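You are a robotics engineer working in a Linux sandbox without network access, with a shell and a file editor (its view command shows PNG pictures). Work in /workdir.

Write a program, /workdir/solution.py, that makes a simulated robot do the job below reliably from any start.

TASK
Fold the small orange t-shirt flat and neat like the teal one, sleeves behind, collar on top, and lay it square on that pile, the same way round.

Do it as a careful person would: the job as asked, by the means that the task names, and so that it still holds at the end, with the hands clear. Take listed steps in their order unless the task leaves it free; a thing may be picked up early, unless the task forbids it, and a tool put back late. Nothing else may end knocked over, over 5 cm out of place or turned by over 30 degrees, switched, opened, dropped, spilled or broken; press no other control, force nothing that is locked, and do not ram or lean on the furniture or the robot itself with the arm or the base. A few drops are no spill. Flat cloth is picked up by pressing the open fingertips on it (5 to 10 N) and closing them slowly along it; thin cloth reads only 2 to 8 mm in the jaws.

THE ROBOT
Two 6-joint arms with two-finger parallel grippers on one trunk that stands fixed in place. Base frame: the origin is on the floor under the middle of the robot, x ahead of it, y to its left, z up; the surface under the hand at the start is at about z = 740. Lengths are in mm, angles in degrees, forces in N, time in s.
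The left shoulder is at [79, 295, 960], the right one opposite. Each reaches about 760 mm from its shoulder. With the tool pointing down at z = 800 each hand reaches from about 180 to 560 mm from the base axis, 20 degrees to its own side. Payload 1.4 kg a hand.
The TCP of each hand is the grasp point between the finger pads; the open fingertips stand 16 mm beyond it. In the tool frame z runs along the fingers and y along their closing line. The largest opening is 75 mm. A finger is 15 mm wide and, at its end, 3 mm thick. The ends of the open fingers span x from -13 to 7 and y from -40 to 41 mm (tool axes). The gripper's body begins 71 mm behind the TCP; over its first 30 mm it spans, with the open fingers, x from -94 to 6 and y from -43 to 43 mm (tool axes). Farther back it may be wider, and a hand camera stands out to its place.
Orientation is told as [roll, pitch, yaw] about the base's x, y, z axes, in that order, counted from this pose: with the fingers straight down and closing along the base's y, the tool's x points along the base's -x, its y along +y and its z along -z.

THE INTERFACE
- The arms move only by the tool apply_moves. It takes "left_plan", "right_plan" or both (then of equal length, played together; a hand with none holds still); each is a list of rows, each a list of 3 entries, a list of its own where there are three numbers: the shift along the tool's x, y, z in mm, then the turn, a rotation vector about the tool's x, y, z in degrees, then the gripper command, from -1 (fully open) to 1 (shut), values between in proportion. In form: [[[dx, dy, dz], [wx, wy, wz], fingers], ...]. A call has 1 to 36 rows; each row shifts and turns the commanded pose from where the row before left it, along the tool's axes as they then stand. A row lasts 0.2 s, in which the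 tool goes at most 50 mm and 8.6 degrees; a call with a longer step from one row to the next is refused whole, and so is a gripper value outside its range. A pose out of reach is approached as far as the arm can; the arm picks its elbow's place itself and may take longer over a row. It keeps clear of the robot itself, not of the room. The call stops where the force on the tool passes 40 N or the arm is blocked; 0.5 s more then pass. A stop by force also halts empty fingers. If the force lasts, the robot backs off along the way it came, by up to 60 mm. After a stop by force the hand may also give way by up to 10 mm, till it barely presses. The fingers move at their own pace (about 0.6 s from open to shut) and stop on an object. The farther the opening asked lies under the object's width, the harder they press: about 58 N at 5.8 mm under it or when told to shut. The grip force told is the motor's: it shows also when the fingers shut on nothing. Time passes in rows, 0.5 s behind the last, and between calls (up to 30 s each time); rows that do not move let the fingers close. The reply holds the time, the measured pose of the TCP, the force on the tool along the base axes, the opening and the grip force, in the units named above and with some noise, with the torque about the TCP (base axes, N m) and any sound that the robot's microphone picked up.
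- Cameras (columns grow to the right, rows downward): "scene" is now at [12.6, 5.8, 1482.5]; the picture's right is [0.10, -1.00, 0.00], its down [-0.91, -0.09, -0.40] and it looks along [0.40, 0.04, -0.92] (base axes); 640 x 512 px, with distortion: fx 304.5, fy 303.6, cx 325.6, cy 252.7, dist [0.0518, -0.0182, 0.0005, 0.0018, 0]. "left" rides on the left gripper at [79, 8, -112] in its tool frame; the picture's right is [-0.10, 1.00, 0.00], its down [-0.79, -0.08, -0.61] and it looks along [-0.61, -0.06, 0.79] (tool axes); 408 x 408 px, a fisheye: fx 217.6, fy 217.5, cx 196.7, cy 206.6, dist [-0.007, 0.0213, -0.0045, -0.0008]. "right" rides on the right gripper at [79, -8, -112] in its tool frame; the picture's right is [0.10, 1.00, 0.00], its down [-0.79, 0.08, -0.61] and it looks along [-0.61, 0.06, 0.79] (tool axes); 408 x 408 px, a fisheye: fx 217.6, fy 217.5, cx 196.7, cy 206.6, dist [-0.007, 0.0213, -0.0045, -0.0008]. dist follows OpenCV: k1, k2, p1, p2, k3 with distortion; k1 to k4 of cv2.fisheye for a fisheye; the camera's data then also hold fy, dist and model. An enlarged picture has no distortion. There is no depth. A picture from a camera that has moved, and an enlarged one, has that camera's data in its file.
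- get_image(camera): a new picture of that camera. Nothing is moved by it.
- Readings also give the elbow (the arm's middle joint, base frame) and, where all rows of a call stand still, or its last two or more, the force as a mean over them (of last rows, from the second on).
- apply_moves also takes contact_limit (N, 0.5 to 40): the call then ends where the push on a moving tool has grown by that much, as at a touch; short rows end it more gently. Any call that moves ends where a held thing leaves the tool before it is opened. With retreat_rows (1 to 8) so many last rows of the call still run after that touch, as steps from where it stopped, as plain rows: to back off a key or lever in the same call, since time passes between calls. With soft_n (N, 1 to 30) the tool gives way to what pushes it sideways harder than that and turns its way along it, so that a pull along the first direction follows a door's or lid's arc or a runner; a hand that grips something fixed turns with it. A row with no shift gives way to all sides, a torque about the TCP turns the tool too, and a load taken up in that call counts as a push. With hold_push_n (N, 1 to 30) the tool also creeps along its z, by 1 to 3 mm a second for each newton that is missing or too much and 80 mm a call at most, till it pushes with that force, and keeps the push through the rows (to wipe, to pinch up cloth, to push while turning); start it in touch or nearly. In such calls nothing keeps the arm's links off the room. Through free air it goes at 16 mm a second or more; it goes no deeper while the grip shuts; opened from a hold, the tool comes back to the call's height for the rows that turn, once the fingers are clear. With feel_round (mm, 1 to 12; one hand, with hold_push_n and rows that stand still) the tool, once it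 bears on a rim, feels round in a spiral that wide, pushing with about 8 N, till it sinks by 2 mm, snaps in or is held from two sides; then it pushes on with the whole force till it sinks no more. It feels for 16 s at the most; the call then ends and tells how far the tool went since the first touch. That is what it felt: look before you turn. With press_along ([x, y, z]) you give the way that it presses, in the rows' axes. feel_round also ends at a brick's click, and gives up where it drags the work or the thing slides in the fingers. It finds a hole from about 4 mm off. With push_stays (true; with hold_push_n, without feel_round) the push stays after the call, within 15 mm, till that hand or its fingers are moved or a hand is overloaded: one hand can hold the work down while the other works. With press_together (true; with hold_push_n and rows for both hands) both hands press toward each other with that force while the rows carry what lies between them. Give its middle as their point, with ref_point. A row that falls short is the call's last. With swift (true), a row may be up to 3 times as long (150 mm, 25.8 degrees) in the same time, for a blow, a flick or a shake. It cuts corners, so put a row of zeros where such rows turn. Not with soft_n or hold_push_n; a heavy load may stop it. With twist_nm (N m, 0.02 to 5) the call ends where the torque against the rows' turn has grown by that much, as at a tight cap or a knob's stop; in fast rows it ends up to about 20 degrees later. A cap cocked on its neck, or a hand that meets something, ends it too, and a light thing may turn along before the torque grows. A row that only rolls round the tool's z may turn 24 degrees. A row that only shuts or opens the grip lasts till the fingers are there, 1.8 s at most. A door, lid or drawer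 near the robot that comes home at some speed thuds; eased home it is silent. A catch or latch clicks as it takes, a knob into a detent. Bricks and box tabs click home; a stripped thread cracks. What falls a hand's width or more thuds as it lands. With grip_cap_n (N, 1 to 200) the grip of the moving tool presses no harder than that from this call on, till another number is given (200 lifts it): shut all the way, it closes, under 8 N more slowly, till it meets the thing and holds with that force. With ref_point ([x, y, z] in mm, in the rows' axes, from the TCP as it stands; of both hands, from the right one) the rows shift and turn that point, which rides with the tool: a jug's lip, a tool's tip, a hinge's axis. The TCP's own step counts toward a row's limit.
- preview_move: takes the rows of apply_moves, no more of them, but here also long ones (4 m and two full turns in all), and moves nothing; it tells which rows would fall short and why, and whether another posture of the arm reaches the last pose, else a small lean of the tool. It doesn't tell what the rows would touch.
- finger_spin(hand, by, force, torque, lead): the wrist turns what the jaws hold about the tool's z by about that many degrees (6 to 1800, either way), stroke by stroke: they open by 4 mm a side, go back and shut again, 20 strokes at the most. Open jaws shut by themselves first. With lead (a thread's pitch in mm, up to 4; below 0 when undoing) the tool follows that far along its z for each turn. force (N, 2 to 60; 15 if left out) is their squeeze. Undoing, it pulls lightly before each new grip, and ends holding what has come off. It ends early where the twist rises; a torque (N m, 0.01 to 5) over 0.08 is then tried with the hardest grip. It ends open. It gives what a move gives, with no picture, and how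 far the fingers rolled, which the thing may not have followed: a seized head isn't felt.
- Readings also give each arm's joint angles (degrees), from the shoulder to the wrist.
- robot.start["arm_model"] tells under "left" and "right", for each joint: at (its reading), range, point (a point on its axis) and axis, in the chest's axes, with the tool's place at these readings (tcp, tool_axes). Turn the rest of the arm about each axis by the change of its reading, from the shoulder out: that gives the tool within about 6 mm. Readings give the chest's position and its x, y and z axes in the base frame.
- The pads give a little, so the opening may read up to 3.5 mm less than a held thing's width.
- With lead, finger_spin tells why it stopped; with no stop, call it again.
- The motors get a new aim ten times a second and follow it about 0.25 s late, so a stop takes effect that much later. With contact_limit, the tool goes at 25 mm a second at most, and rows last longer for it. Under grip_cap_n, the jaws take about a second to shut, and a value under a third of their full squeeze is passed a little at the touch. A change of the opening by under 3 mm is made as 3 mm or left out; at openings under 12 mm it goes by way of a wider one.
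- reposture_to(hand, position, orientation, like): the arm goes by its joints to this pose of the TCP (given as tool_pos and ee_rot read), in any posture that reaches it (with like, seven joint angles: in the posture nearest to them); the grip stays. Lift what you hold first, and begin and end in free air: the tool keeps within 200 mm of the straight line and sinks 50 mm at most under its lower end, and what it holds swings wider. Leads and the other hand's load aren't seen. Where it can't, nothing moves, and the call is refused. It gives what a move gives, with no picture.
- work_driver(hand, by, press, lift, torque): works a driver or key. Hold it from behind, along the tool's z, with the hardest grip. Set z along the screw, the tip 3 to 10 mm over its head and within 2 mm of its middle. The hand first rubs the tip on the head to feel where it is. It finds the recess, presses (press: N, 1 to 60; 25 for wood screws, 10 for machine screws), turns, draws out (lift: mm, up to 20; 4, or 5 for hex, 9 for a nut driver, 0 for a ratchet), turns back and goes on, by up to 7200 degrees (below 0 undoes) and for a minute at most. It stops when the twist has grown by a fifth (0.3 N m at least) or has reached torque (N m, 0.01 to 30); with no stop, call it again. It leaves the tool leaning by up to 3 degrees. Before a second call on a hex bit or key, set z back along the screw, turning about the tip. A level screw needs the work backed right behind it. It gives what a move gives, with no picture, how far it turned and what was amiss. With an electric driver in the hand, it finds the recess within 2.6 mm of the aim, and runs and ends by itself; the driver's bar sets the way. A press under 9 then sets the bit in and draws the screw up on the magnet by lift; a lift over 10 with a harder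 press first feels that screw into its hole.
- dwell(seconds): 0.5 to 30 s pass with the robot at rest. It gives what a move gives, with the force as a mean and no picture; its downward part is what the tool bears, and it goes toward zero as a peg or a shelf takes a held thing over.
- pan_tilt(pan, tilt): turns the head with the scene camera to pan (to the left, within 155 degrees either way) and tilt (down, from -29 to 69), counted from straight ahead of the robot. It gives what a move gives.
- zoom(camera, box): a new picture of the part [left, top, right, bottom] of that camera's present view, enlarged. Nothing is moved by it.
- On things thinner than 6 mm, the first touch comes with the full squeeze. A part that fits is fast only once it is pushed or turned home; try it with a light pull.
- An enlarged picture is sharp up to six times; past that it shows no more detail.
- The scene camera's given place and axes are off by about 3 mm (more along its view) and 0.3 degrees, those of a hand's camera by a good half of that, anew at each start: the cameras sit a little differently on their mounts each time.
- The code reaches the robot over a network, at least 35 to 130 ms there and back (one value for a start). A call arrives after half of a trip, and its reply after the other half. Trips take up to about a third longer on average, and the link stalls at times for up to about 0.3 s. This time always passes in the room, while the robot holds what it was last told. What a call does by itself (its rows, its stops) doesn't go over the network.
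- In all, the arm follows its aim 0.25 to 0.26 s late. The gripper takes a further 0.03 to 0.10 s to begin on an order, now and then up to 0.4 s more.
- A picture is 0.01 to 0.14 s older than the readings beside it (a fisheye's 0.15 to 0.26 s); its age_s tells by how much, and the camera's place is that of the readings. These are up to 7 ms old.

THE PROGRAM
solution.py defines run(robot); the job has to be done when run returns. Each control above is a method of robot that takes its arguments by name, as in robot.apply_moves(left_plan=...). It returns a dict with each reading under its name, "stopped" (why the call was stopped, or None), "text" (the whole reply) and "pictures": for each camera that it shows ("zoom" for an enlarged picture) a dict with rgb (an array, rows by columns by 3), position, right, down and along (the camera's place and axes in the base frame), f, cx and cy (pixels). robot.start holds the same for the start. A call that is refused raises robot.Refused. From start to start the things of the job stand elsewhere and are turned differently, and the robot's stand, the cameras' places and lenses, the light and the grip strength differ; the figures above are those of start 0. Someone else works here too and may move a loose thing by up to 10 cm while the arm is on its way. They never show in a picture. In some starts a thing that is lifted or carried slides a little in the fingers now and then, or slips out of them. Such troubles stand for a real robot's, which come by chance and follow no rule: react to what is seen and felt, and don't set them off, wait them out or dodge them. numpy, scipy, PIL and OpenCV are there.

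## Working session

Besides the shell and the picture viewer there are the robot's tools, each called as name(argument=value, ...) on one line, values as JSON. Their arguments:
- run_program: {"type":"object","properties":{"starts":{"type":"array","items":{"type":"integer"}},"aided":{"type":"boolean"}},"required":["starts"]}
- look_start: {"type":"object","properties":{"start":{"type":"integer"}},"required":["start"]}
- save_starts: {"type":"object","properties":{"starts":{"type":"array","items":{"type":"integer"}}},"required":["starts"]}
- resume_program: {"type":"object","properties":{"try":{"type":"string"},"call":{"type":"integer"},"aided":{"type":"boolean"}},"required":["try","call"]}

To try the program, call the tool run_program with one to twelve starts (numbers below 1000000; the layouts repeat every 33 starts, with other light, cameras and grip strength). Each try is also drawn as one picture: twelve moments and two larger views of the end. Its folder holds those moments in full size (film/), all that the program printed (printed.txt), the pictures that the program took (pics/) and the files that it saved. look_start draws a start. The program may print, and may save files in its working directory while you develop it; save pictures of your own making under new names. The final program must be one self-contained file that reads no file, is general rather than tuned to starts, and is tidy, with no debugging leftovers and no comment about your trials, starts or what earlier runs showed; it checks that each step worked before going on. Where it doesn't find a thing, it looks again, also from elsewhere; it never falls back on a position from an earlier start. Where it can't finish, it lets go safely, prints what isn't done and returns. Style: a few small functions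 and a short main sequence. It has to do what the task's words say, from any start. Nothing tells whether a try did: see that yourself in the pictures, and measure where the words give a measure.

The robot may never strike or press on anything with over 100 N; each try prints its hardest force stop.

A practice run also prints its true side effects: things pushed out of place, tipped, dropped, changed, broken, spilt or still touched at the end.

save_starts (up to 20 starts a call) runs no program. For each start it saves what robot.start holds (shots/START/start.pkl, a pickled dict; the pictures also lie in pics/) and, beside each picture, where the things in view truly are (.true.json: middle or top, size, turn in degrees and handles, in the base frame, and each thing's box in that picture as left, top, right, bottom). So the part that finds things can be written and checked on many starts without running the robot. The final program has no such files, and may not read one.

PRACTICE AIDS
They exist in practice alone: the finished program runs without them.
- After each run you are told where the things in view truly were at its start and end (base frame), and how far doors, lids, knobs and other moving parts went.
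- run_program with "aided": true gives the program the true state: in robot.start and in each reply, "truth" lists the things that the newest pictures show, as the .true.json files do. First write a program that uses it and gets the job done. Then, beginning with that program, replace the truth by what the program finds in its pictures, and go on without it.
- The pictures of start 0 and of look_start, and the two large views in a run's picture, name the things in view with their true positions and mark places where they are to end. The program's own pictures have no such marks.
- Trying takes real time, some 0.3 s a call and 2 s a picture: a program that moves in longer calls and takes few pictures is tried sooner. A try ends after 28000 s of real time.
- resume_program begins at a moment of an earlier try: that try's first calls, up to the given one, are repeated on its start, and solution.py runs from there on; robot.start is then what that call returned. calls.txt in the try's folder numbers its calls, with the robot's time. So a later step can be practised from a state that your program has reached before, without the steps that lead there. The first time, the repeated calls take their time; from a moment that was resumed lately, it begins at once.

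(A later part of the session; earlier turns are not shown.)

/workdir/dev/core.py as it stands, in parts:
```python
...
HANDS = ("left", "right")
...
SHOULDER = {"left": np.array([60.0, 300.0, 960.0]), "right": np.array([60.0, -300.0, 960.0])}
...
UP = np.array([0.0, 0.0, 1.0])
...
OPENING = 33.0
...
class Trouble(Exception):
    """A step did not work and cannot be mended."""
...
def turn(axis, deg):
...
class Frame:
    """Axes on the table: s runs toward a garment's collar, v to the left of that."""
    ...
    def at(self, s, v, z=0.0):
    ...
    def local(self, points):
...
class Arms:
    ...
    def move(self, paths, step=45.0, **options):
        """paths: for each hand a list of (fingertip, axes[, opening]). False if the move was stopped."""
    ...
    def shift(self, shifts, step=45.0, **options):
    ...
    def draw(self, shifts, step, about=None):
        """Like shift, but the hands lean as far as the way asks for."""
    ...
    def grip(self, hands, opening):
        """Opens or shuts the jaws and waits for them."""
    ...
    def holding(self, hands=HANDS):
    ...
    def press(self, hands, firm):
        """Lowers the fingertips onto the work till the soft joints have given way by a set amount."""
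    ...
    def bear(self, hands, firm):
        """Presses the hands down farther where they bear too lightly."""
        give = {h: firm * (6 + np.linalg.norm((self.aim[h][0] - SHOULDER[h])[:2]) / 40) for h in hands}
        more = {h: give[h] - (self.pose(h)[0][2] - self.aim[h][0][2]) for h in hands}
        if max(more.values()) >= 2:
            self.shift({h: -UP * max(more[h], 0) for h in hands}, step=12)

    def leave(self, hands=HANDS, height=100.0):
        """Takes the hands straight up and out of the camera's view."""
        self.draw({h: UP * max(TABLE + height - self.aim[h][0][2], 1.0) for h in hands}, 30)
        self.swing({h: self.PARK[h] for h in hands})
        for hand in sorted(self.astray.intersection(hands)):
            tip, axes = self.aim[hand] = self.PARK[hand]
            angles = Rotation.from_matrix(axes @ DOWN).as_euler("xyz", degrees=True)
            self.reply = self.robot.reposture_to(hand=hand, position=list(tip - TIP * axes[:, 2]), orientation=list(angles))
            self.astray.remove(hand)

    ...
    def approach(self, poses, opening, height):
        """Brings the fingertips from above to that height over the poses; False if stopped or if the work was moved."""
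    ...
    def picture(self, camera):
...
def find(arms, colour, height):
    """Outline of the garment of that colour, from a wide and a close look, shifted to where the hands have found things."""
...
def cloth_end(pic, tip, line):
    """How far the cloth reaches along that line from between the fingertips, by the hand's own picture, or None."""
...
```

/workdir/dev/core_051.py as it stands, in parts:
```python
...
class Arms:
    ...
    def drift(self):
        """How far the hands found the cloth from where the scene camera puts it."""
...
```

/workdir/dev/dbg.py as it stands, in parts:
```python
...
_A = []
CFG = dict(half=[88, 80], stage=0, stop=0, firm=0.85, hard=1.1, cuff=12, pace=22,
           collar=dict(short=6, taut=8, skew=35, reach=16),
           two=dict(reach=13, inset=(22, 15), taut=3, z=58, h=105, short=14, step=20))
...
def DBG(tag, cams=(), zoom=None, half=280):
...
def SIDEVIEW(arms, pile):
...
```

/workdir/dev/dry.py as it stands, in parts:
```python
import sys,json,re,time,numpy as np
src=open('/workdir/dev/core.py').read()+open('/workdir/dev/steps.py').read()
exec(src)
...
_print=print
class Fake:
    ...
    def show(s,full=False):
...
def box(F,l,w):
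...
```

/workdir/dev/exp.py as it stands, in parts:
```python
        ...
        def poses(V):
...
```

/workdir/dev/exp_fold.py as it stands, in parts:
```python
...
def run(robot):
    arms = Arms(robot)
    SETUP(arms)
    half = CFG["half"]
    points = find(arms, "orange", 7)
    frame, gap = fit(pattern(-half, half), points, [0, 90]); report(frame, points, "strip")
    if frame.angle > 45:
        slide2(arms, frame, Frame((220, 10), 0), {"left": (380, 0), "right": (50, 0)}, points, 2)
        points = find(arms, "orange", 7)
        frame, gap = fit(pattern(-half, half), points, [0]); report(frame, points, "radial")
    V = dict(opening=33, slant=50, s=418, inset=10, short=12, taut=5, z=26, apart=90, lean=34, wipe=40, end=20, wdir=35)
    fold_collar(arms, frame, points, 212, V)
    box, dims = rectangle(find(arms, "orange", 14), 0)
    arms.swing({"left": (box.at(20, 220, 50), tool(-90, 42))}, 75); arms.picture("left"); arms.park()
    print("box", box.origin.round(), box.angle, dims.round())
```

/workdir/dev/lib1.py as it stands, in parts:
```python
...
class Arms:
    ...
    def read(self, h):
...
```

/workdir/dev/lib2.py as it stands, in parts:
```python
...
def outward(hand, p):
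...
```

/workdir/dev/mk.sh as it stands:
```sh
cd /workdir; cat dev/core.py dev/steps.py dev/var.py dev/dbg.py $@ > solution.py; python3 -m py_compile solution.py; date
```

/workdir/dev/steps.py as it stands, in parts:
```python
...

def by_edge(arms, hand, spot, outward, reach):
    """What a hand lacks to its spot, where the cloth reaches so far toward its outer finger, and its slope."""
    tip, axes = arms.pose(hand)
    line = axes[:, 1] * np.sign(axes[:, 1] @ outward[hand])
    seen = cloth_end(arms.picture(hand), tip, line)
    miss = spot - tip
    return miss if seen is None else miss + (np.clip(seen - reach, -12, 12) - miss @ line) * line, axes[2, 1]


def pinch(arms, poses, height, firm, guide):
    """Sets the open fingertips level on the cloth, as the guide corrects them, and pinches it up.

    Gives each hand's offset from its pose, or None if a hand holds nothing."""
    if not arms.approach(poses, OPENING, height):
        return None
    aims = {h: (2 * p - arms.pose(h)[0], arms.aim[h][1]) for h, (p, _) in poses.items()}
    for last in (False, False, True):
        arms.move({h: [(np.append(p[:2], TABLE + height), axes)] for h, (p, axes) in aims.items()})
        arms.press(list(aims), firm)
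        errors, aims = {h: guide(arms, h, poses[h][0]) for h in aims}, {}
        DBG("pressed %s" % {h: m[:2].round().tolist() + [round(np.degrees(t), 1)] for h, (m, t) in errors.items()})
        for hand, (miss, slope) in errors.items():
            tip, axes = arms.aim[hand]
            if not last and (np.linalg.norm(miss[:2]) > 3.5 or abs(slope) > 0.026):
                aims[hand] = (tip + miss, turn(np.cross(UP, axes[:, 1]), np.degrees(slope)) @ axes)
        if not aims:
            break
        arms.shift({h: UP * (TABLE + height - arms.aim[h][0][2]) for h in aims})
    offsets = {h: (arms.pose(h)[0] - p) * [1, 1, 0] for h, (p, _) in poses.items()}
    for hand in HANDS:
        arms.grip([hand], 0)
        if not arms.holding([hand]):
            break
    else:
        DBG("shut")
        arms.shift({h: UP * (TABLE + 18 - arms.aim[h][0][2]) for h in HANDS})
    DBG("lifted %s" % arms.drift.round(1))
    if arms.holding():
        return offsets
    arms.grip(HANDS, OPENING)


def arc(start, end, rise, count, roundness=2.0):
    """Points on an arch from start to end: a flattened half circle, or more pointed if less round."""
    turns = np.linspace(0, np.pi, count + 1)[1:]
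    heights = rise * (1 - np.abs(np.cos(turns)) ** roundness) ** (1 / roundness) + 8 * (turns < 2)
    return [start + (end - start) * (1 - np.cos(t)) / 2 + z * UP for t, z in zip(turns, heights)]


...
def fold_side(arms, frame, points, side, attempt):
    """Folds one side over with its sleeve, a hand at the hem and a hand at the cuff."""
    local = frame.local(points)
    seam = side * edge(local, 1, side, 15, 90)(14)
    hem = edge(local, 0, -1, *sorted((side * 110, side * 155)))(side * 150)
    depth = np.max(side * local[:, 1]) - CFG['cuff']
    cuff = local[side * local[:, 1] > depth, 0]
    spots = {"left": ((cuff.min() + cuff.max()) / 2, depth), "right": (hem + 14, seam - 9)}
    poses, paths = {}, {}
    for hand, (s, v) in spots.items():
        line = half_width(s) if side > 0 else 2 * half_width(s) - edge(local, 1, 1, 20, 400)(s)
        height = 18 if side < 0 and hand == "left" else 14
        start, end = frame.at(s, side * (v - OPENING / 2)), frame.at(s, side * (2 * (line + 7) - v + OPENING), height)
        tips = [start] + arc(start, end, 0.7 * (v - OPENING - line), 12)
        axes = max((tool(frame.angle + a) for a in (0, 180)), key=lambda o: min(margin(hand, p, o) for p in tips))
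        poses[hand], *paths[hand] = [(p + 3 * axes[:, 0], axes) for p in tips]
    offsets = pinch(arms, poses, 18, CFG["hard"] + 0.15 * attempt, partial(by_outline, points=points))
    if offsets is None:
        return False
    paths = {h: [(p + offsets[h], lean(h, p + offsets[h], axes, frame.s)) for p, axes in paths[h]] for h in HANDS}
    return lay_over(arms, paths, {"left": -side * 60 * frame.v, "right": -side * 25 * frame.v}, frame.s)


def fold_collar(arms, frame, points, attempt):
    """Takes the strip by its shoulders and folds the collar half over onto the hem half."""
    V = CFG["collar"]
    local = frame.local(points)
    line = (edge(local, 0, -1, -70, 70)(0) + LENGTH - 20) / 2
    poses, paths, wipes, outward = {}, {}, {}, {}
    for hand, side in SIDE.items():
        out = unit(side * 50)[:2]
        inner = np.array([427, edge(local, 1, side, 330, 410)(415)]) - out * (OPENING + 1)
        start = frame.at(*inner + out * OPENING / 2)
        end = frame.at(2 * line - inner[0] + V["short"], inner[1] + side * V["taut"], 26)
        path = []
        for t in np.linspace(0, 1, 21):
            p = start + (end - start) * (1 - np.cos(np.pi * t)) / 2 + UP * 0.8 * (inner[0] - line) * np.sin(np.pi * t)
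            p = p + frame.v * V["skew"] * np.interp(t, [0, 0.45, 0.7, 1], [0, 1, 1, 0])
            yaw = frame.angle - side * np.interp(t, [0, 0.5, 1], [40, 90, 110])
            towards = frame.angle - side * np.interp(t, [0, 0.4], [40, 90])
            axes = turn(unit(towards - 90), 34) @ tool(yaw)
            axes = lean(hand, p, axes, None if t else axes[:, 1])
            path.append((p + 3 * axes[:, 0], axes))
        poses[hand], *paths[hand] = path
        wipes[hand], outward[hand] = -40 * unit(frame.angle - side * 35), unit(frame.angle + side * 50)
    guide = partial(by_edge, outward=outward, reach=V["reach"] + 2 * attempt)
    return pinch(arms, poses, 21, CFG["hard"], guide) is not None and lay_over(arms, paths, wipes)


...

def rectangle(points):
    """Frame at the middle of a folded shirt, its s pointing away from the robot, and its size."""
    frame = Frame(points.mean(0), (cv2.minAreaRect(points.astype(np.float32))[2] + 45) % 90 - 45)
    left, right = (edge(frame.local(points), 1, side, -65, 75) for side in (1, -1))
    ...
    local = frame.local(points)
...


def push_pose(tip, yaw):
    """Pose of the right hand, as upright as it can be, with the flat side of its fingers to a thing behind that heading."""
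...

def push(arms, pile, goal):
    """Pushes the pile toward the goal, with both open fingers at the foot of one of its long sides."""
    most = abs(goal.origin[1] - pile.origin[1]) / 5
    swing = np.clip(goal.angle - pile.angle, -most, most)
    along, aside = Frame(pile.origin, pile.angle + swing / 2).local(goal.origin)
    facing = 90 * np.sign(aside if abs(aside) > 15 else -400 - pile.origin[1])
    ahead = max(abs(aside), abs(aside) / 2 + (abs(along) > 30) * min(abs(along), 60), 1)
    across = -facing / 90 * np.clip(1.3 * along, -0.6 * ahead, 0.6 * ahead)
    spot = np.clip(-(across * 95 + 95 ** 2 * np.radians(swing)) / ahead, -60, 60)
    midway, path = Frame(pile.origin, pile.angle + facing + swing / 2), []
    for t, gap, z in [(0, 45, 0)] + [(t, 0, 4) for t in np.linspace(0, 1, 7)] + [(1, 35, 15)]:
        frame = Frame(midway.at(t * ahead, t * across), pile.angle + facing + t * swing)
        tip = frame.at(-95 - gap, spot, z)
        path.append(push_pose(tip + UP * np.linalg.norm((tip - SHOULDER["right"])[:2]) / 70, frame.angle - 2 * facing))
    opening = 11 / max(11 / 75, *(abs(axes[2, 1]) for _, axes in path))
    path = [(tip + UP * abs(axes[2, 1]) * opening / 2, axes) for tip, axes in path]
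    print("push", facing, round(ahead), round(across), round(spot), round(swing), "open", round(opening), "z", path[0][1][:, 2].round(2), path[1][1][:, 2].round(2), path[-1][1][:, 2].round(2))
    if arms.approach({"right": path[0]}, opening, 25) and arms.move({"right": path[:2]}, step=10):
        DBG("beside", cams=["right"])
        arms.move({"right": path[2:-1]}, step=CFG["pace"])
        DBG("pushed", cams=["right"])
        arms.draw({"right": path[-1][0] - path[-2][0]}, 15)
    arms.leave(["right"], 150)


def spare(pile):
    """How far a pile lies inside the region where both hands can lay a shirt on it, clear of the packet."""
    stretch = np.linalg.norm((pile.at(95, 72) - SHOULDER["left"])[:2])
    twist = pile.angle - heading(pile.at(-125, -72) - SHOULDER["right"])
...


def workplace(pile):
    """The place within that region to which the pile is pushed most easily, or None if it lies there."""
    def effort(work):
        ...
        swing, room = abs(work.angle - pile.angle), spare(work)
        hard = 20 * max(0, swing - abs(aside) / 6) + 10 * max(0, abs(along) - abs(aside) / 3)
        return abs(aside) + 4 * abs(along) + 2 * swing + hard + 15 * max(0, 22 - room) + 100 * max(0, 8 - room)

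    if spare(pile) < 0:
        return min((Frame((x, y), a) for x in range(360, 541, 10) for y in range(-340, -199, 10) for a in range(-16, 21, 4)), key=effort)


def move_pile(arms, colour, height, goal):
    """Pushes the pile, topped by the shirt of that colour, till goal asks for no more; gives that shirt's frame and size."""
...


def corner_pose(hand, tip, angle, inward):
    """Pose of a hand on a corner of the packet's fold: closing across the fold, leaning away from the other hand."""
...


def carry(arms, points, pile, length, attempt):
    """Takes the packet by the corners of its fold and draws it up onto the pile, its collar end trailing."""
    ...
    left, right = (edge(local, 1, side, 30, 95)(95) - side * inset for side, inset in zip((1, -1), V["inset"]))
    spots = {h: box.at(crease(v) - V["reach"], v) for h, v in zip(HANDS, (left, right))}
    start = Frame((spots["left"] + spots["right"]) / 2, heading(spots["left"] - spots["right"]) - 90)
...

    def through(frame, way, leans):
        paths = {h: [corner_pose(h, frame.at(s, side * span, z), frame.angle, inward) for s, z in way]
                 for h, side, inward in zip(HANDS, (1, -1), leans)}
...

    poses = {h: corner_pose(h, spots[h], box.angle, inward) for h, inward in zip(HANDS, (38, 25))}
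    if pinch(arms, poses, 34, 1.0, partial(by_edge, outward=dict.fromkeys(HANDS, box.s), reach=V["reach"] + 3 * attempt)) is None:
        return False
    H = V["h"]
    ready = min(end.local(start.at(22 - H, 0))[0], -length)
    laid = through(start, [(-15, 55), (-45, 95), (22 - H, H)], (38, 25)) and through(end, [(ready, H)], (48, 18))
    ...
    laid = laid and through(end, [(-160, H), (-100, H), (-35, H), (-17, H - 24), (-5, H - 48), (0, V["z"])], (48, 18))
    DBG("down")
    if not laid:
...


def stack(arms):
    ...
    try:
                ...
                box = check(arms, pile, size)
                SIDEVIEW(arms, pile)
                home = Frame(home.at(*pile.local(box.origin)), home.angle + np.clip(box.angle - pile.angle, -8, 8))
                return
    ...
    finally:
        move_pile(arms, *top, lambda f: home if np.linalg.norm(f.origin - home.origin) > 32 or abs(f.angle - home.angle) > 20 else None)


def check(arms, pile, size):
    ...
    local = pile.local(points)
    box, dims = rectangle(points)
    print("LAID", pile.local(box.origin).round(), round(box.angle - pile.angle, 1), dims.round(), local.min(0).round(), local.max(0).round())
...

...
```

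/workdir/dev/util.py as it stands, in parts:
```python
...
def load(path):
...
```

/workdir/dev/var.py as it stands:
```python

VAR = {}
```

View /workdir/dev/a.png

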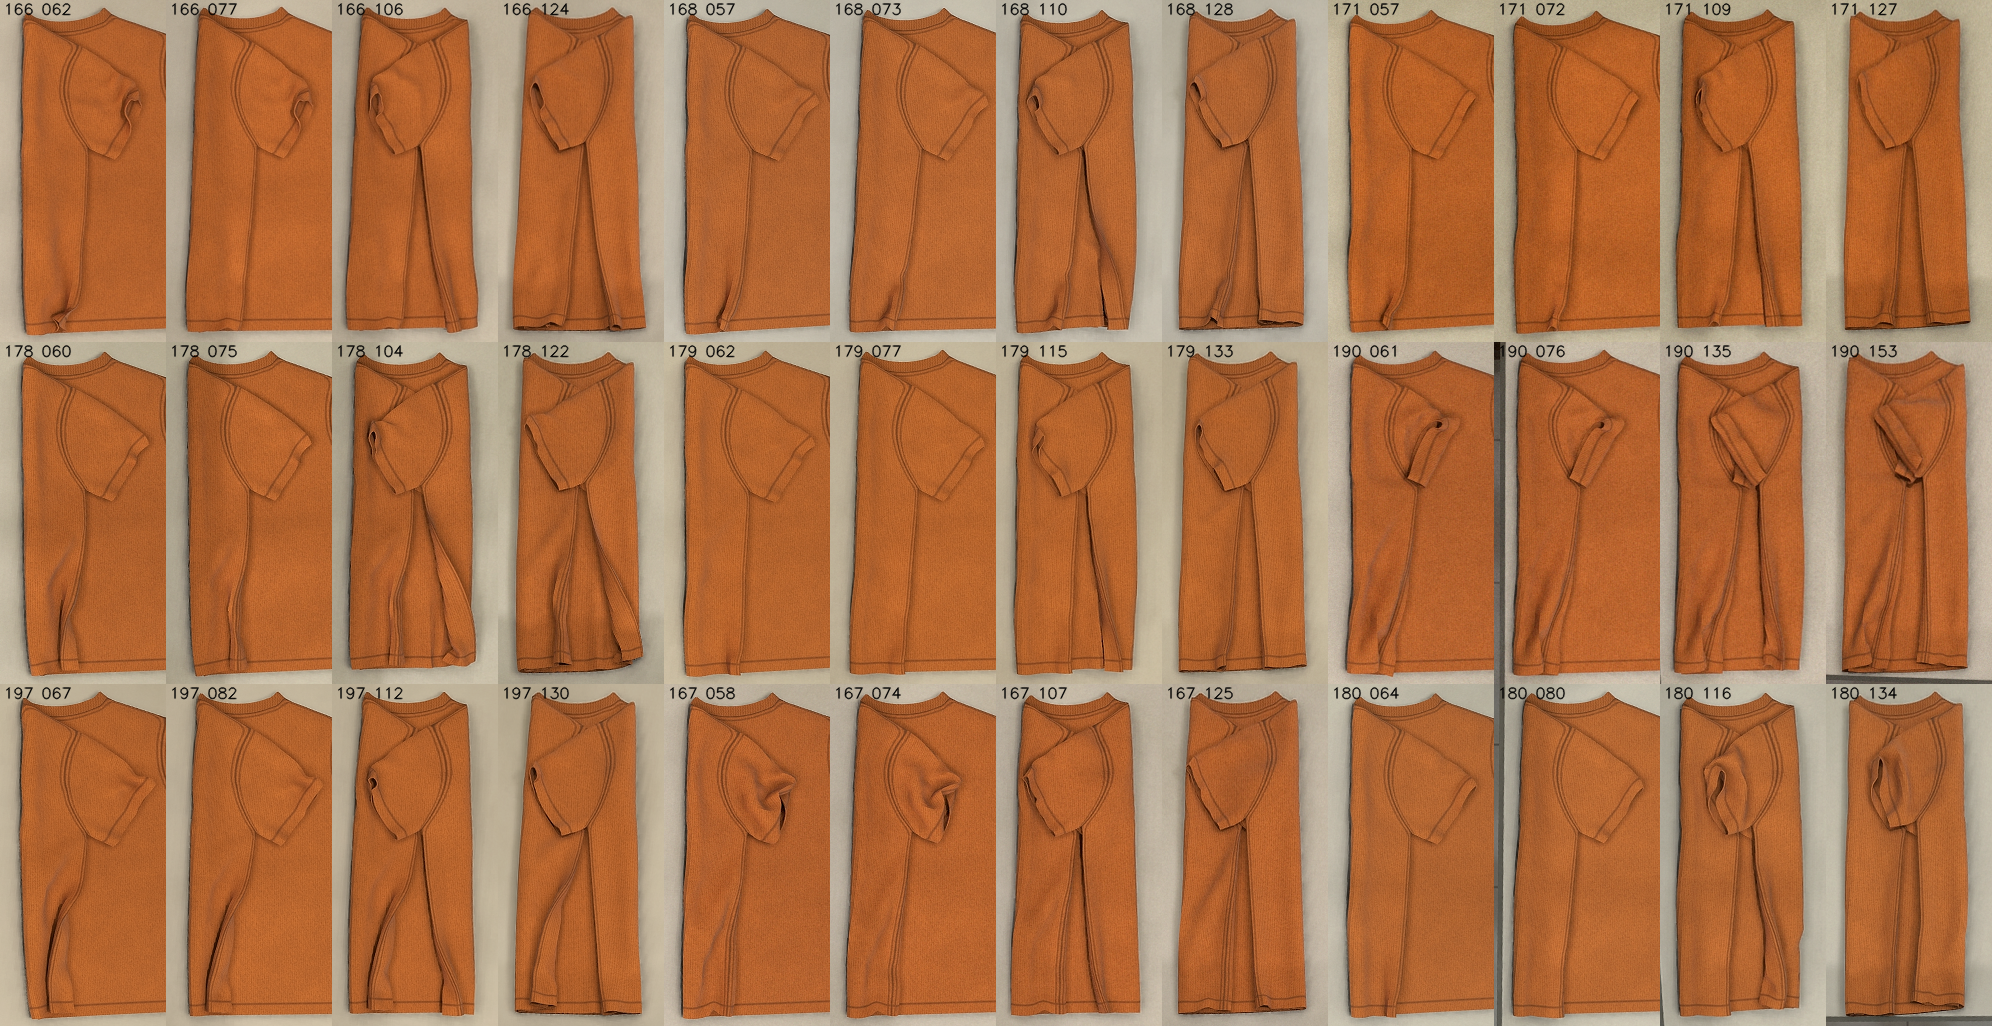

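```bash
cd /workdir/dev; python3 - <<'E'
def sub(s,a,b):
    assert s.count(a)==1,(s.count(a),a); return s.replace(a,b)
p='core.py'; s=open(p).read()
s=sub(s,"firm * (6 + np.linalg.norm((self.aim[h][0] - SHOULDER[h])[:2]) / 40)","firm * (2 + np.linalg.norm((self.aim[h][0] - SHOULDER[h])[:2]) / 25)")
s=sub(s,'''    def leave(self''','''    def lift(self, hands, height):
        """Raises the fingertips that much above where they bear."""
        self.shift({h: UP * (self.pose(h)[0][2] + height - self.aim[h][0][2]) for h in hands})

    def leave(self''')
open(p,'w').write(s)
p='steps.py'; s=open(p).read()
a=s.index("def by_edge"); b=s.index("def arc(")
s=s[:a]+'''def by_edge(arms, hand, spot, outward, reach):
    """What a hand lacks along its closing line for the cloth to reach so far toward its outer finger."""
    tip, axes = arms.pose(hand)
    line = axes[:, 1] * np.sign(axes[:, 1] @ outward[hand])
    seen = cloth_end(arms.picture(hand), tip, line)
    return line * ((spot - tip) @ line if seen is None else np.clip(seen - reach, -12, 12)), 0.0


def pinch(arms, poses, height, firm, guide):
    """Sets the open fingertips level on the cloth, as the guide corrects them, and pinches it up.

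    Gives each hand's offset from its pose, or None if a hand holds nothing."""
    if not arms.approach(poses, OPENING, height + 15):
        return None
    aims = {h: (2 * p - arms.pose(h)[0], arms.aim[h][1]) for h, (p, _) in poses.items()}
    for last in (False, False, True):
        arms.move({h: [(np.append(p[:2], arms.aim[h][0][2]), axes)] for h, (p, axes) in aims.items()})
        arms.press(list(aims), firm)
        errors, aims = {h: guide(arms, h, poses[h][0]) for h in aims}, {}
        DBG("pressed %s" % {h: m[:2].round().tolist() + [float(round(np.degrees(t), 1))] for h, (m, t) in errors.items()})
        for hand, (miss, slope) in errors.items():
            tip, axes = arms.aim[hand]
            if not last and (np.linalg.norm(miss[:2]) > 3.5 or abs(slope) > 0.022):
                aims[hand] = (tip + miss, turn(np.cross(UP, axes[:, 1]), np.degrees(slope)) @ axes)
        if not aims:
            break
        arms.lift(aims, height)
    offsets = {h: (arms.pose(h)[0] - p) * [1, 1, 0] for h, (p, _) in poses.items()}
    for hand in HANDS:
        arms.grip([hand], 0)
        if not arms.holding([hand]):
            break
    else:
        DBG("shut")
        arms.lift(HANDS, 14)
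    DBG("lifted %s" % arms.drift.round(1))
    if arms.holding():
        return offsets
    arms.grip(HANDS, OPENING)


'''+s[b:]
s=sub(s,'''pinch(arms, poses, 18, CFG["hard"] + 0.15 * attempt''','''pinch(arms, poses, 16, CFG["hard"] + 0.12 * attempt''')
s=sub(s,'''"right": -side * 25 * frame.v}''','''"right": -side * CFG["wipe"] * frame.v}''')
s=sub(s,'''        poses[hand], *paths[hand] = path
''','''        (tip, axes), *paths[hand] = path
        poses[hand] = (tip - 9 * frame.s + side * 3 * frame.v, axes)
''')
s=sub(s,'''pinch(arms, poses, 21, CFG["hard"], guide)''','''pinch(arms, poses, 22, 0.9, guide)''')
s=sub(s,'''def rectangle(points):
    """Frame at the middle of a folded shirt, its s pointing away from the robot, and its size."""
    frame = Frame(points.mean(0), (cv2.minAreaRect(points.astype(np.float32))[2] + 45) % 90 - 45)''','''def rectangle(points, near=0.0):
    """Frame at the middle of a folded shirt, its s pointing roughly along the heading near, and its size."""
    frame = Frame(points.mean(0), near + (cv2.minAreaRect(points.astype(np.float32))[2] - near + 45) % 90 - 45)''')
a=s.index("def push(arms"); b=s.index("def spare(")
s=s[:a]+'''def push(arms, pile, goal):
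    """Pushes the pile toward the goal, with both open fingers at the foot of one of its long sides."""
    most = abs(goal.origin[1] - pile.origin[1]) / 3
    swing = np.clip(goal.angle - pile.angle, -most, most)
    along, aside = Frame(pile.origin, pile.angle + swing / 2).local(goal.origin)
    way = np.sign(aside if abs(aside) > 15 else -400 - pile.origin[1])
    along += 0.5 * way * swing - 5
    ahead = max(abs(aside), abs(aside) / 2 + (abs(along) > 30) * min(abs(along), 60), 1)
    across = -way * np.clip(1.3 * along, -0.6 * ahead, 0.6 * ahead)
    spot = np.clip(-(across * 95 + 95 ** 2 * np.radians(swing)) / ahead, -60, 60)
    midway, path = Frame(pile.origin, pile.angle + 90 * way + swing / 2), []
    for t, gap, z in [(0, 40, 10)] + [(t, 0, 10) for t in np.linspace(0, 1, 7)] + [(1, 35, 22)]:
        frame = Frame(midway.at(t * ahead, t * across), pile.angle + 90 * way + t * swing)
        path.append(push_pose(frame.at(-95 - gap, spot, z), frame.angle + 180))
    opening = 11 / max(11 / 75, *(abs(axes[2, 1]) for _, axes in path))
    print("push", way, round(ahead), round(across), round(spot), round(swing), "open", round(opening), "z", path[0][1][:, 2].round(2), path[1][1][:, 2].round(2), path[-1][1][:, 2].round(2))
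    if arms.approach({"right": path[0]}, opening, 25):
        sag = (arms.aim["right"][0] - arms.pose("right")[0])[2]
        path = [(tip + UP * (sag + abs(axes[2, 1]) * opening / 4), axes) for tip, axes in path]
        if arms.move({"right": path[:2]}, step=10):
            DBG("beside")
            arms.move({"right": path[2:-1]}, step=CFG["pace"])
            DBG("pushed")
            arms.draw({"right": path[-1][0] - path[-2][0]}, 15)
    arms.leave(["right"], 150)


'''+s[b:]
s=sub(s,"def workplace(pile):","def workplace(pile, pushes):")
s=sub(s,"20 * max(0, swing - abs(aside) / 6)","20 * max(0, swing - abs(aside) / 4)")
s=sub(s,"    if spare(pile) < 0:","    if spare(pile) < -4 * pushes:")
a=s.index("def move_pile"); b=s.index("def corner_pose")
s=s[:a]+'''def way_home(home, pile, pushes):
    """Where to push the pile so that it lies at home again, or None if it does."""
    if np.linalg.norm(pile.origin - home.origin) > 26 + 3 * pushes or abs(pile.angle - home.angle) > 18:
        return Frame(home.origin, home.angle + 0.2 * (pile.angle - home.angle))


def move_pile(arms, colour, height, goal):
    """Pushes the pile, topped by the shirt of that colour, till goal asks for no more; gives that shirt's frame and size."""
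    near = 0
    for pushes in range(7):
        frame, size = rectangle(find(arms, colour, height), near)
        place = goal(frame, pushes)
        print(colour, frame.origin.round(), round(frame.angle, 1), size.round(), place and ("goal", place.origin[:2].round(), round(place.angle)))
        if place is None:
            return frame, size
        push(arms, frame, place)
        near = place.angle
    raise Trouble("the pile could not be pushed into place")


'''+s[b:]
s=sub(s,'''box.at(crease(v) - V["reach"], v)''','''box.at(crease(v) - V["reach"] - 2, v)''')
s=sub(s,'''frame.at(s, side * span, z), frame.angle, inward) for s, z in way]''','''frame.at(s, v + side * span, z), frame.angle, inward) for s, v, z in way]''')
s=sub(s,"pinch(arms, poses, 34, 1.0, partial","pinch(arms, poses, 26, 0.95, partial")
a=s.index('    ready = min(end.local'); b=s.index('    DBG("down")')
s=s[:a]+'''    s, v = end.local(start.at(22 - H, 0))
    behind = [(min(s, 22 - length), min(v, span + 105), H), (min(s, -length), 0, H)]
    laid = through(start, [(-15, 0, 55), (-45, 0, 95), (22 - H, 0, H)], (38, 25)) and through(end, behind, (48, 18))
    DBG("across", zoom=end.at(-200, 0), half=220)
    laid = laid and through(end, [(-160, 0, H), (-100, 0, H), (-35, 0, H), (-17, 0, H - 24), (-5, 0, H - 48), (0, 0, V["z"])], (48, 18))
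'''+s[b:]
s=sub(s,"lambda f: home if np.linalg.norm(f.origin - home.origin) > 32 or abs(f.angle - home.angle) > 20 else None","partial(way_home, home)")
s=sub(s,"    box, dims = rectangle(points)","    box, dims = rectangle(points, pile.angle)")
s=sub(s,"                SIDEVIEW(arms, pile)\n","")
open(p,'w').write(s)
p='dbg.py'; s=open(p).read()
s=sub(s,"half=[88, 80]","half=[85, 80], wipe=25"); s=sub(s,"short=6,","short=12,"); s=sub(s,"firm=0.85","firm=0.8")
open(p,'w').write(s)
E
cat > d2.py <<'E'
exec(open('dry.py').read())
print=lambda *a,**k:None
class F2(Fake):
    reply={'stopped':None}
    def pose(s,h): return s.aim[h]
for x,y,a in [(388,-277,9),(390,-300,0),(390,-250,-16),(450,-230,-4),(480,-260,20),(510,-240,16),(368,-290,5),(370,-250,-18),(420,-290,14)]:
  for pa,px in ((2,325),(14,340)):
    A=F2(); pile=Frame((x,y),a); carry(A,box(Frame((px-115,0),pa),230,180),pile,219,0); _print((x,y,a),pa,round(spare(pile)),end=' '); A.show()
    xs=[l[1][0] for l in A.log]; _print('      min x',round(min(xs)))
for n,x,y,a in json.load(open('piles_all.json')):
    p=Frame((x,y),a); w=workplace(p,0); _print(n,(x,y,a),w and (w.origin[:2].tolist(),w.angle,round(spare(w))),end=' ')
    if w: 
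        A=F2(); push(A,p,w); push(A,w,way_home(p,w,-9)); A.show()
    else: _print()
E
python3 d2.py
```

```text
(388, -277, 9) 2 23     l min m 14 at 11 jump 12    r min m 4 at 5 jump 10
      min x 248
(388, -277, 9) 14 23     l min m 14 at 11 jump 11    r min m 4 at 5 jump 9
      min x 248
(390, -300, 0) 2 22     l min m 5 at 10 jump 10    r min m 6 at 5 jump 7
      min x 266
(390, -300, 0) 14 22     l min m 5 at 10 jump 17    r min m 6 at 5 jump 16
      min x 266
(390, -250, -16) 2 22     l min m 4 at 10 jump 21    r min m 28 at 5 jump 19
      min x 250
(390, -250, -16) 14 22     l min m 4 at 10 jump 32    r min m 28 at 5 jump 31
      min x 250
(450, -230, -4) 2 22     l min m 5 at 10 jump 14    r min m 12 at 12 jump 9
      min x 320
(450, -230, -4) 14 22     l min m 5 at 10 jump 21    r min m 12 at 12 jump 19
      min x 321
(480, -260, 20) 2 24     l min m 5 at 10 jump 21    r min m 4 at 9 jump 19
      min x 297
(480, -260, 20) 14 24     l min m 5 at 10 jump 12    r min m 4 at 9 jump 12
      min x 297
(510, -240, 16) 2 12     l min m 5 at 10 jump 17    r min m 5 at 5 jump 16
      min x 338
(510, -240, 16) 14 12     l min m 5 at 10 jump 10    r min m 5 at 5 jump 10
      min x 335
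(368, -290, 5) 2 3     l min m 10 at 11 jump 10    r min m 4 at 5 jump 9
      min x 238
(368, -290, 5) 14 3     l min m 10 at 11 jump 13    r min m 4 at 5 jump 11
      min x 238
(370, -250, -18) 2 5     l min m 5 at 9 jump 22    r min m 23 at 5 jump 21
      min x 229
(370, -250, -18) 14 5     l min m 5 at 9 jump 33    r min m 23 at 5 jump 33
      min x 229
(420, -290, 14) 2 20     l min m 7 at 11 jump 16    r min m 4 at 7 jump 14
      min x 260
(420, -290, 14) 14 20     l min m 7 at 11 jump 10    r min m 4 at 7 jump 12
      min x 260
0 (449.0, -390.0, 24.0) ([420.0, -300.0], 12, 21)     r min m 11 at 0 jump 180
1 (364.0, -412.0, 7.0) ([390.0, -300.0], 0, 22)     r min m 28 at 18 jump 180
2 (430.0, -476.0, 31.0) ([390.0, -310.0], 4, 23)     r min m 4 at 18 jump 180
3 (383.0, -424.0, 25.0) ([390.0, -310.0], 4, 23)     r min m 9 at 18 jump 180
4 (392.0, -375.0, 1.0) ([390.0, -310.0], 4, 23)     r min m 37 at 18 jump 180
5 (420.0, -565.0, 20.0) ([390.0, -280.0], -8, 21)     r min m 4 at 18 jump 180
6 (442.0, -287.0, -29.0) ([450.0, -230.0], -4, 22)     r min m 8 at 19 jump 174
7 (415.0, -405.0, 10.0) ([400.0, -310.0], 8, 25)     r min m 24 at 0 jump 180
8 (410.0, -393.0, 19.0) ([390.0, -310.0], 8, 22)     r min m 18 at 18 jump 180
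9 (367.0, -294.0, -6.0) None 
10 (470.0, -477.0, 13.0) ([430.0, -300.0], 12, 21)     r min m 4 at 3 jump 180
11 (333.0, -455.0, 19.0) ([390.0, -250.0], -16, 22)     r min m 12 at 18 jump 180
12 (430.0, -481.0, 29.0) ([390.0, -310.0], 4, 23)     r min m 4 at 18 jump 180
13 (311.0, -457.0, 5.0) ([390.0, -250.0], -16, 22)     r min m 24 at 18 jump 180
14 (444.0, -491.0, -23.0) ([460.0, -280.0], 16, 24)     r min m 10 at 9 jump 180
15 (552.0, -340.0, 11.0) ([510.0, -250.0], 20, 16)     r min m 4 at 4 jump 180
16 (436.0, -288.0, 11.0) None 
17 (371.0, -511.0, -11.0) ([390.0, -300.0], 0, 22)     r min m 23 at 0 jump 180
18 (355.0, -295.0, -12.0) ([390.0, -250.0], -16, 22)     r min m 27 at 10 jump 180
19 (355.0, -374.0, 25.0) ([380.0, -230.0], -8, 15)     r min m 24 at 18 jump 180
20 (469.0, -318.0, 1.0) ([460.0, -270.0], 12, 23)     r min m 15 at 9 jump 180
21 (444.0, -333.0, 32.0) ([420.0, -270.0], 16, 24)     r min m 13 at 0 jump 180
22 (359.0, -361.0, -18.0) ([390.0, -250.0], -16, 22)     r min m 28 at 8 jump 180
23 (359.0, -329.0, 2.0) ([390.0, -250.0], -16, 22)     r min m 28 at 8 jump 180
24 (428, -560, -5) ([420.0, -290.0], 8, 27)     r min m 9 at 2 jump 180
25 (558.0, -482.0, 20.0) ([480.0, -260.0], 20, 24)     r min m 5 at 18 jump 180
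26 (454, -433, 2) ([440.0, -270.0], 8, 28)     r min m 8 at 0 jump 180
27 (335.0, -469.0, 22.0) ([390.0, -250.0], -16, 22)     r min m 6 at 18 jump 180
28 (328.0, -395.0, -13.0) ([390.0, -250.0], -16, 22)     r min m 28 at 8 jump 180
29 (431.0, -339.0, 9.0) ([420.0, -290.0], 12, 27)     r min m 28 at 0 jump 180
30 (436.0, -395.0, 31.0) ([400.0, -300.0], 8, 32)     r min m 5 at 18 jump 180
31 (410.0, -361.0, -20.0) ([430.0, -260.0], 0, 26)     r min m 37 at 10 jump 180
32 (307.0, -510.0, -3.0) ([390.0, -250.0], -16, 22)     r min m 18 at 18 jump 180
```

```bash
cd /workdir; echo "
VAR = {s: dict(wipe=45) for s in (172, 176, 182, 184, 188, 192)}" > dev/var.py; bash dev/mk.sh
```

```text
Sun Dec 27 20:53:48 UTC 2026
```

run_program(starts=[172,174,176,177,182,183,184,186,188,189,192,196])

```text
start 172: the program ran to its end; ended at 259 s after 183 calls; force stops 1, the hardest at 40 N; side effects: none; picture: runs/062_start172/film.png
truly, at the start (base frame, mm): small orange t-shirt middle [429.0, -1.0, 742.0], its own corners (two of the hem, then the upper outer ends) [[668.0, 155.0, 742.0], [652.0, -178.0, 742.0], [302.0, -247.0, 743.0], [326.0, 257.0, 743.0]], the middle of its top edge [226.0, 9.0, 742.0], 100% lying open; folded teal t-shirt middle [415.0, -405.0, 771.0], turned 100.0 degrees; folded yellow t-shirt middle [402.0, -406.0, 750.0], turned 98.0 degrees
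truly, at the end (base frame, mm): small orange t-shirt middle [430.0, -393.0, 796.0], its own corners (two of the hem, then the upper outer ends) [[346.0, -446.0, 796.0], [326.0, -420.0, 795.0], [443.0, -386.0, 810.0], [473.0, -415.0, 790.0]], the middle of its top edge [323.0, -428.0, 796.0], 25% lying open; folded teal t-shirt middle [422.0, -396.0, 771.0], turned 108.0 degrees; folded yellow t-shirt middle [409.0, -398.0, 750.0], turned 107.0 degrees

start 174: the program ran to its end; ended at 235 s after 176 calls; force stops 0; side effects: none; picture: runs/062_start174/film.png
truly, at the start (base frame, mm): small orange t-shirt middle [456.0, 116.0, 742.0], its own corners (two of the hem, then the upper outer ends) [[723.0, 218.0, 742.0], [637.0, -104.0, 742.0], [280.0, -98.0, 743.0], [410.0, 390.0, 743.0]], the middle of its top edge [260.0, 169.0, 742.0], 100% lying open; folded teal t-shirt middle [367.0, -294.0, 771.0], turned 84.0 degrees; folded yellow t-shirt middle [357.0, -279.0, 750.0], turned 81.0 degrees
truly, at the end (base frame, mm): small orange t-shirt middle [381.0, -276.0, 796.0], its own corners (two of the hem, then the upper outer ends) [[295.0, -320.0, 791.0], [292.0, -276.0, 793.0], [363.0, -344.0, 803.0], [383.0, -277.0, 787.0]], the middle of its top edge [270.0, -280.0, 781.0], 26% lying open

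start 176: the program ran to its end; ended at 245 s after 179 calls; force stops 0; side effects: none; picture: runs/062_start176/film.png
truly, at the start (base frame, mm): small orange t-shirt middle [427.0, -14.0, 742.0], its own corners (two of the hem, then the upper outer ends) [[623.0, 193.0, 742.0], [686.0, -134.0, 742.0], [362.0, -284.0, 743.0], [267.0, 212.0, 743.0]], the middle of its top edge [228.0, -53.0, 742.0], 100% lying open; folded teal t-shirt middle [333.0, -455.0, 771.0], turned 109.0 degrees; folded yellow t-shirt middle [320.0, -454.0, 750.0], turned 107.0 degrees
truly, at the end (base frame, mm): small orange t-shirt middle [304.0, -436.0, 796.0], its own corners (two of the hem, then the upper outer ends) [[243.0, -514.0, 790.0], [213.0, -439.0, 794.0], [309.0, -457.0, 796.0], [296.0, -432.0, 791.0]], the middle of its top edge [192.0, -442.0, 778.0], 27% lying open; folded teal t-shirt middle [309.0, -442.0, 771.0], turned 100.0 degrees; folded yellow t-shirt middle [290.0, -447.0, 750.0], turned 99.0 degrees

start 177: the program ran to its end; ended at 254 s after 183 calls; force stops 0; side effects: none; picture: runs/062_start177/film.png
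truly, at the start (base frame, mm): small orange t-shirt middle [500.0, -60.0, 742.0], its own corners (two of the hem, then the upper outer ends) [[721.0, 121.0, 742.0], [741.0, -212.0, 742.0], [401.0, -318.0, 743.0], [370.0, 185.0, 743.0]], the middle of its top edge [297.0, -72.0, 742.0], 100% lying open; folded teal t-shirt middle [430.0, -481.0, 771.0], turned 119.0 degrees; folded yellow t-shirt middle [418.0, -475.0, 750.0], turned 116.0 degrees
truly, at the end (base frame, mm): small orange t-shirt middle [435.0, -484.0, 795.0], its own corners (two of the hem, then the upper outer ends) [[361.0, -535.0, 796.0], [338.0, -516.0, 794.0], [451.0, -541.0, 803.0], [493.0, -519.0, 791.0]], the middle of its top edge [321.0, -506.0, 791.0], 26% lying open; folded teal t-shirt middle [420.0, -484.0, 771.0], turned 115.0 degrees; folded yellow t-shirt middle [407.0, -483.0, 750.0], turned 115.0 degrees

start 182: the program ran to its end; ended at 305 s after 233 calls; force stops 0; side effects: none; picture: runs/062_start182/film.png
truly, at the start (base frame, mm): small orange t-shirt middle [404.0, -49.0, 742.0], its own corners (two of the hem, then the upper outer ends) [[613.0, 145.0, 742.0], [654.0, -186.0, 742.0], [321.0, -313.0, 743.0], [259.0, 187.0, 743.0]], the middle of its top edge [203.0, -74.0, 742.0], 100% lying open; folded teal t-shirt middle [371.0, -511.0, 771.0], turned 79.0 degrees; folded yellow t-shirt middle [363.0, -497.0, 750.0], turned 76.0 degrees
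truly, at the end (base frame, mm): small orange t-shirt middle [379.0, -487.0, 795.0], its own corners (two of the hem, then the upper outer ends) [[293.0, -482.0, 795.0], [273.0, -459.0, 792.0], [400.0, -489.0, 803.0], [378.0, -514.0, 791.0]], the middle of its top edge [275.0, -456.0, 796.0], 28% lying open; folded teal t-shirt middle [371.0, -491.0, 771.0], turned 81.0 degrees; folded yellow t-shirt middle [359.0, -479.0, 750.0], turned 81.0 degrees

start 183: the program ran to its end; ended at 261 s after 199 calls; force stops 0; side effects: none; picture: runs/062_start183/film.png
truly, at the start (base frame, mm): small orange t-shirt middle [445.0, 132.0, 742.0], its own corners (two of the hem, then the upper outer ends) [[654.0, 326.0, 742.0], [695.0, -5.0, 742.0], [362.0, -133.0, 743.0], [300.0, 368.0, 743.0]], the middle of its top edge [244.0, 107.0, 742.0], 100% lying open; folded teal t-shirt middle [355.0, -295.0, 771.0], turned 78.0 degrees; folded yellow t-shirt middle [347.0, -282.0, 750.0], turned 76.0 degrees
truly, at the end (base frame, mm): small orange t-shirt middle [360.0, -291.0, 795.0], its own corners (two of the hem, then the upper outer ends) [[260.0, -313.0, 791.0], [258.0, -273.0, 792.0], [331.0, -345.0, 808.0], [371.0, -355.0, 792.0]], the middle of its top edge [256.0, -258.0, 795.0], 26% lying open

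start 184: the program ran to its end; ended at 235 s after 175 calls; force stops 0; side effects: none; picture: runs/062_start184/film.png
truly, at the start (base frame, mm): small orange t-shirt middle [440.0, 53.0, 742.0], its own corners (two of the hem, then the upper outer ends) [[666.0, 226.0, 742.0], [677.0, -107.0, 742.0], [333.0, -203.0, 743.0], [317.0, 301.0, 743.0]], the middle of its top edge [237.0, 46.0, 742.0], 100% lying open; folded teal t-shirt middle [355.0, -374.0, 771.0], turned 115.0 degrees; folded yellow t-shirt middle [343.0, -369.0, 750.0], turned 113.0 degrees
truly, at the end (base frame, mm): small orange t-shirt middle [348.0, -380.0, 795.0], its own corners (two of the hem, then the upper outer ends) [[313.0, -464.0, 794.0], [267.0, -396.0, 794.0], [351.0, -442.0, 799.0], [328.0, -385.0, 790.0]], the middle of its top edge [238.0, -411.0, 764.0], 27% lying open; folded teal t-shirt middle [355.0, -373.0, 771.0], turned 113.0 degrees; folded yellow t-shirt middle [340.0, -374.0, 750.0], turned 112.0 degrees

start 186: the program ran to its end; ended at 245 s after 174 calls; force stops 0; side effects: none; picture: runs/062_start186/film.png
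truly, at the start (base frame, mm): small orange t-shirt middle [403.0, 85.0, 742.0], its own corners (two of the hem, then the upper outer ends) [[595.0, 296.0, 742.0], [664.0, -30.0, 742.0], [344.0, -186.0, 743.0], [238.0, 307.0, 743.0]], the middle of its top edge [205.0, 42.0, 742.0], 100% lying open; folded teal t-shirt middle [444.0, -333.0, 771.0], turned 122.0 degrees; folded yellow t-shirt middle [432.0, -328.0, 750.0], turned 119.0 degrees
truly, at the end (base frame, mm): small orange t-shirt middle [437.0, -329.0, 794.0], its own corners (two of the hem, then the upper outer ends) [[351.0, -379.0, 796.0], [333.0, -347.0, 792.0], [437.0, -386.0, 806.0], [491.0, -352.0, 790.0]], the middle of its top edge [333.0, -364.0, 789.0], 26% lying open

start 188: the program ran to its end; ended at 268 s after 201 calls; force stops 0; side effects: none; picture: runs/062_start188/film.png
truly, at the start (base frame, mm): small orange t-shirt middle [426.0, 54.0, 742.0], its own corners (two of the hem, then the upper outer ends) [[662.0, 215.0, 742.0], [653.0, -118.0, 742.0], [305.0, -195.0, 743.0], [317.0, 309.0, 743.0]], the middle of its top edge [223.0, 59.0, 742.0], 100% lying open; folded teal t-shirt middle [359.0, -329.0, 771.0], turned 92.0 degrees; folded yellow t-shirt middle [348.0, -322.0, 750.0], turned 89.0 degrees
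truly, at the end (base frame, mm): small orange t-shirt middle [371.0, -315.0, 795.0], its own corners (two of the hem, then the upper outer ends) [[266.0, -365.0, 792.0], [282.0, -291.0, 797.0], [374.0, -350.0, 808.0], [372.0, -348.0, 786.0]], the middle of its top edge [261.0, -288.0, 791.0], 27% lying open; folded teal t-shirt middle [364.0, -318.0, 771.0], turned 87.0 degrees; folded yellow t-shirt middle [349.0, -311.0, 750.0], turned 86.0 degrees

start 189: the program ran to its end; ended at 253 s after 187 calls; force stops 0; side effects: none; picture: runs/062_start189/film.png
truly, at the start (base frame, mm): small orange t-shirt middle [487.0, -34.0, 742.0], its own corners (two of the hem, then the upper outer ends) [[698.0, 158.0, 742.0], [736.0, -173.0, 742.0], [401.0, -298.0, 743.0], [344.0, 204.0, 743.0]], the middle of its top edge [285.0, -57.0, 742.0], 100% lying open
truly, at the end (base frame, mm): small orange t-shirt middle [446.0, -550.0, 795.0], its own corners (two of the hem, then the upper outer ends) [[351.0, -575.0, 800.0], [343.0, -540.0, 797.0], [435.0, -611.0, 797.0], [482.0, -544.0, 787.0]], the middle of its top edge [333.0, -530.0, 795.0], 25% lying open; folded teal t-shirt middle [435.0, -548.0, 771.0], turned 91.0 degrees; folded yellow t-shirt middle [420.0, -547.0, 750.0], turned 91.0 degrees

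start 192: the program ran to its end; ended at 244 s after 181 calls; force stops 0; side effects: none; picture: runs/062_start192/film.png
truly, at the start (base frame, mm): small orange t-shirt middle [412.0, 9.0, 742.0], its own corners (two of the hem, then the upper outer ends) [[601.0, 223.0, 742.0], [674.0, -102.0, 742.0], [356.0, -262.0, 743.0], [245.0, 230.0, 743.0]], the middle of its top edge [214.0, -35.0, 742.0], 100% lying open; folded teal t-shirt middle [335.0, -469.0, 771.0], turned 112.0 degrees
truly, at the end (base frame, mm): small orange t-shirt middle [330.0, -453.0, 795.0], its own corners (two of the hem, then the upper outer ends) [[251.0, -507.0, 796.0], [234.0, -456.0, 797.0], [337.0, -473.0, 802.0], [324.0, -455.0, 786.0]], the middle of its top edge [221.0, -474.0, 788.0], 26% lying open; folded teal t-shirt middle [329.0, -456.0, 771.0], turned 111.0 degrees; folded yellow t-shirt middle [316.0, -458.0, 750.0], turned 107.0 degrees

start 196: the program ran to its end; ended at 136 s after 105 calls; force stops 0; side effects: none; picture: runs/062_start196/film.png
truly, at the start (base frame, mm): small orange t-shirt middle [421.0, 107.0, 742.0], its own corners (two of the hem, then the upper outer ends) [[684.0, 217.0, 742.0], [609.0, -107.0, 742.0], [252.0, -112.0, 743.0], [366.0, 379.0, 743.0]], the middle of its top edge [224.0, 153.0, 742.0], 100% lying open; folded teal t-shirt middle [410.0, -361.0, 771.0], turned 70.0 degrees; folded yellow t-shirt middle [404.0, -352.0, 750.0], turned 68.0 degrees
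truly, at the end (base frame, mm): small orange t-shirt middle [336.0, 42.0, 749.0], its own corners (two of the hem, then the upper outer ends) [[392.0, -171.0, 763.0], [343.0, -173.0, 764.0], [354.0, 136.0, 758.0], [276.0, 155.0, 769.0]], the middle of its top edge [341.0, 236.0, 742.0], 42% lying open; folded teal t-shirt middle [410.0, -361.0, 771.0], turned 70.0 degrees; folded yellow t-shirt middle [404.0, -352.0, 750.0], turned 68.0 degrees
```

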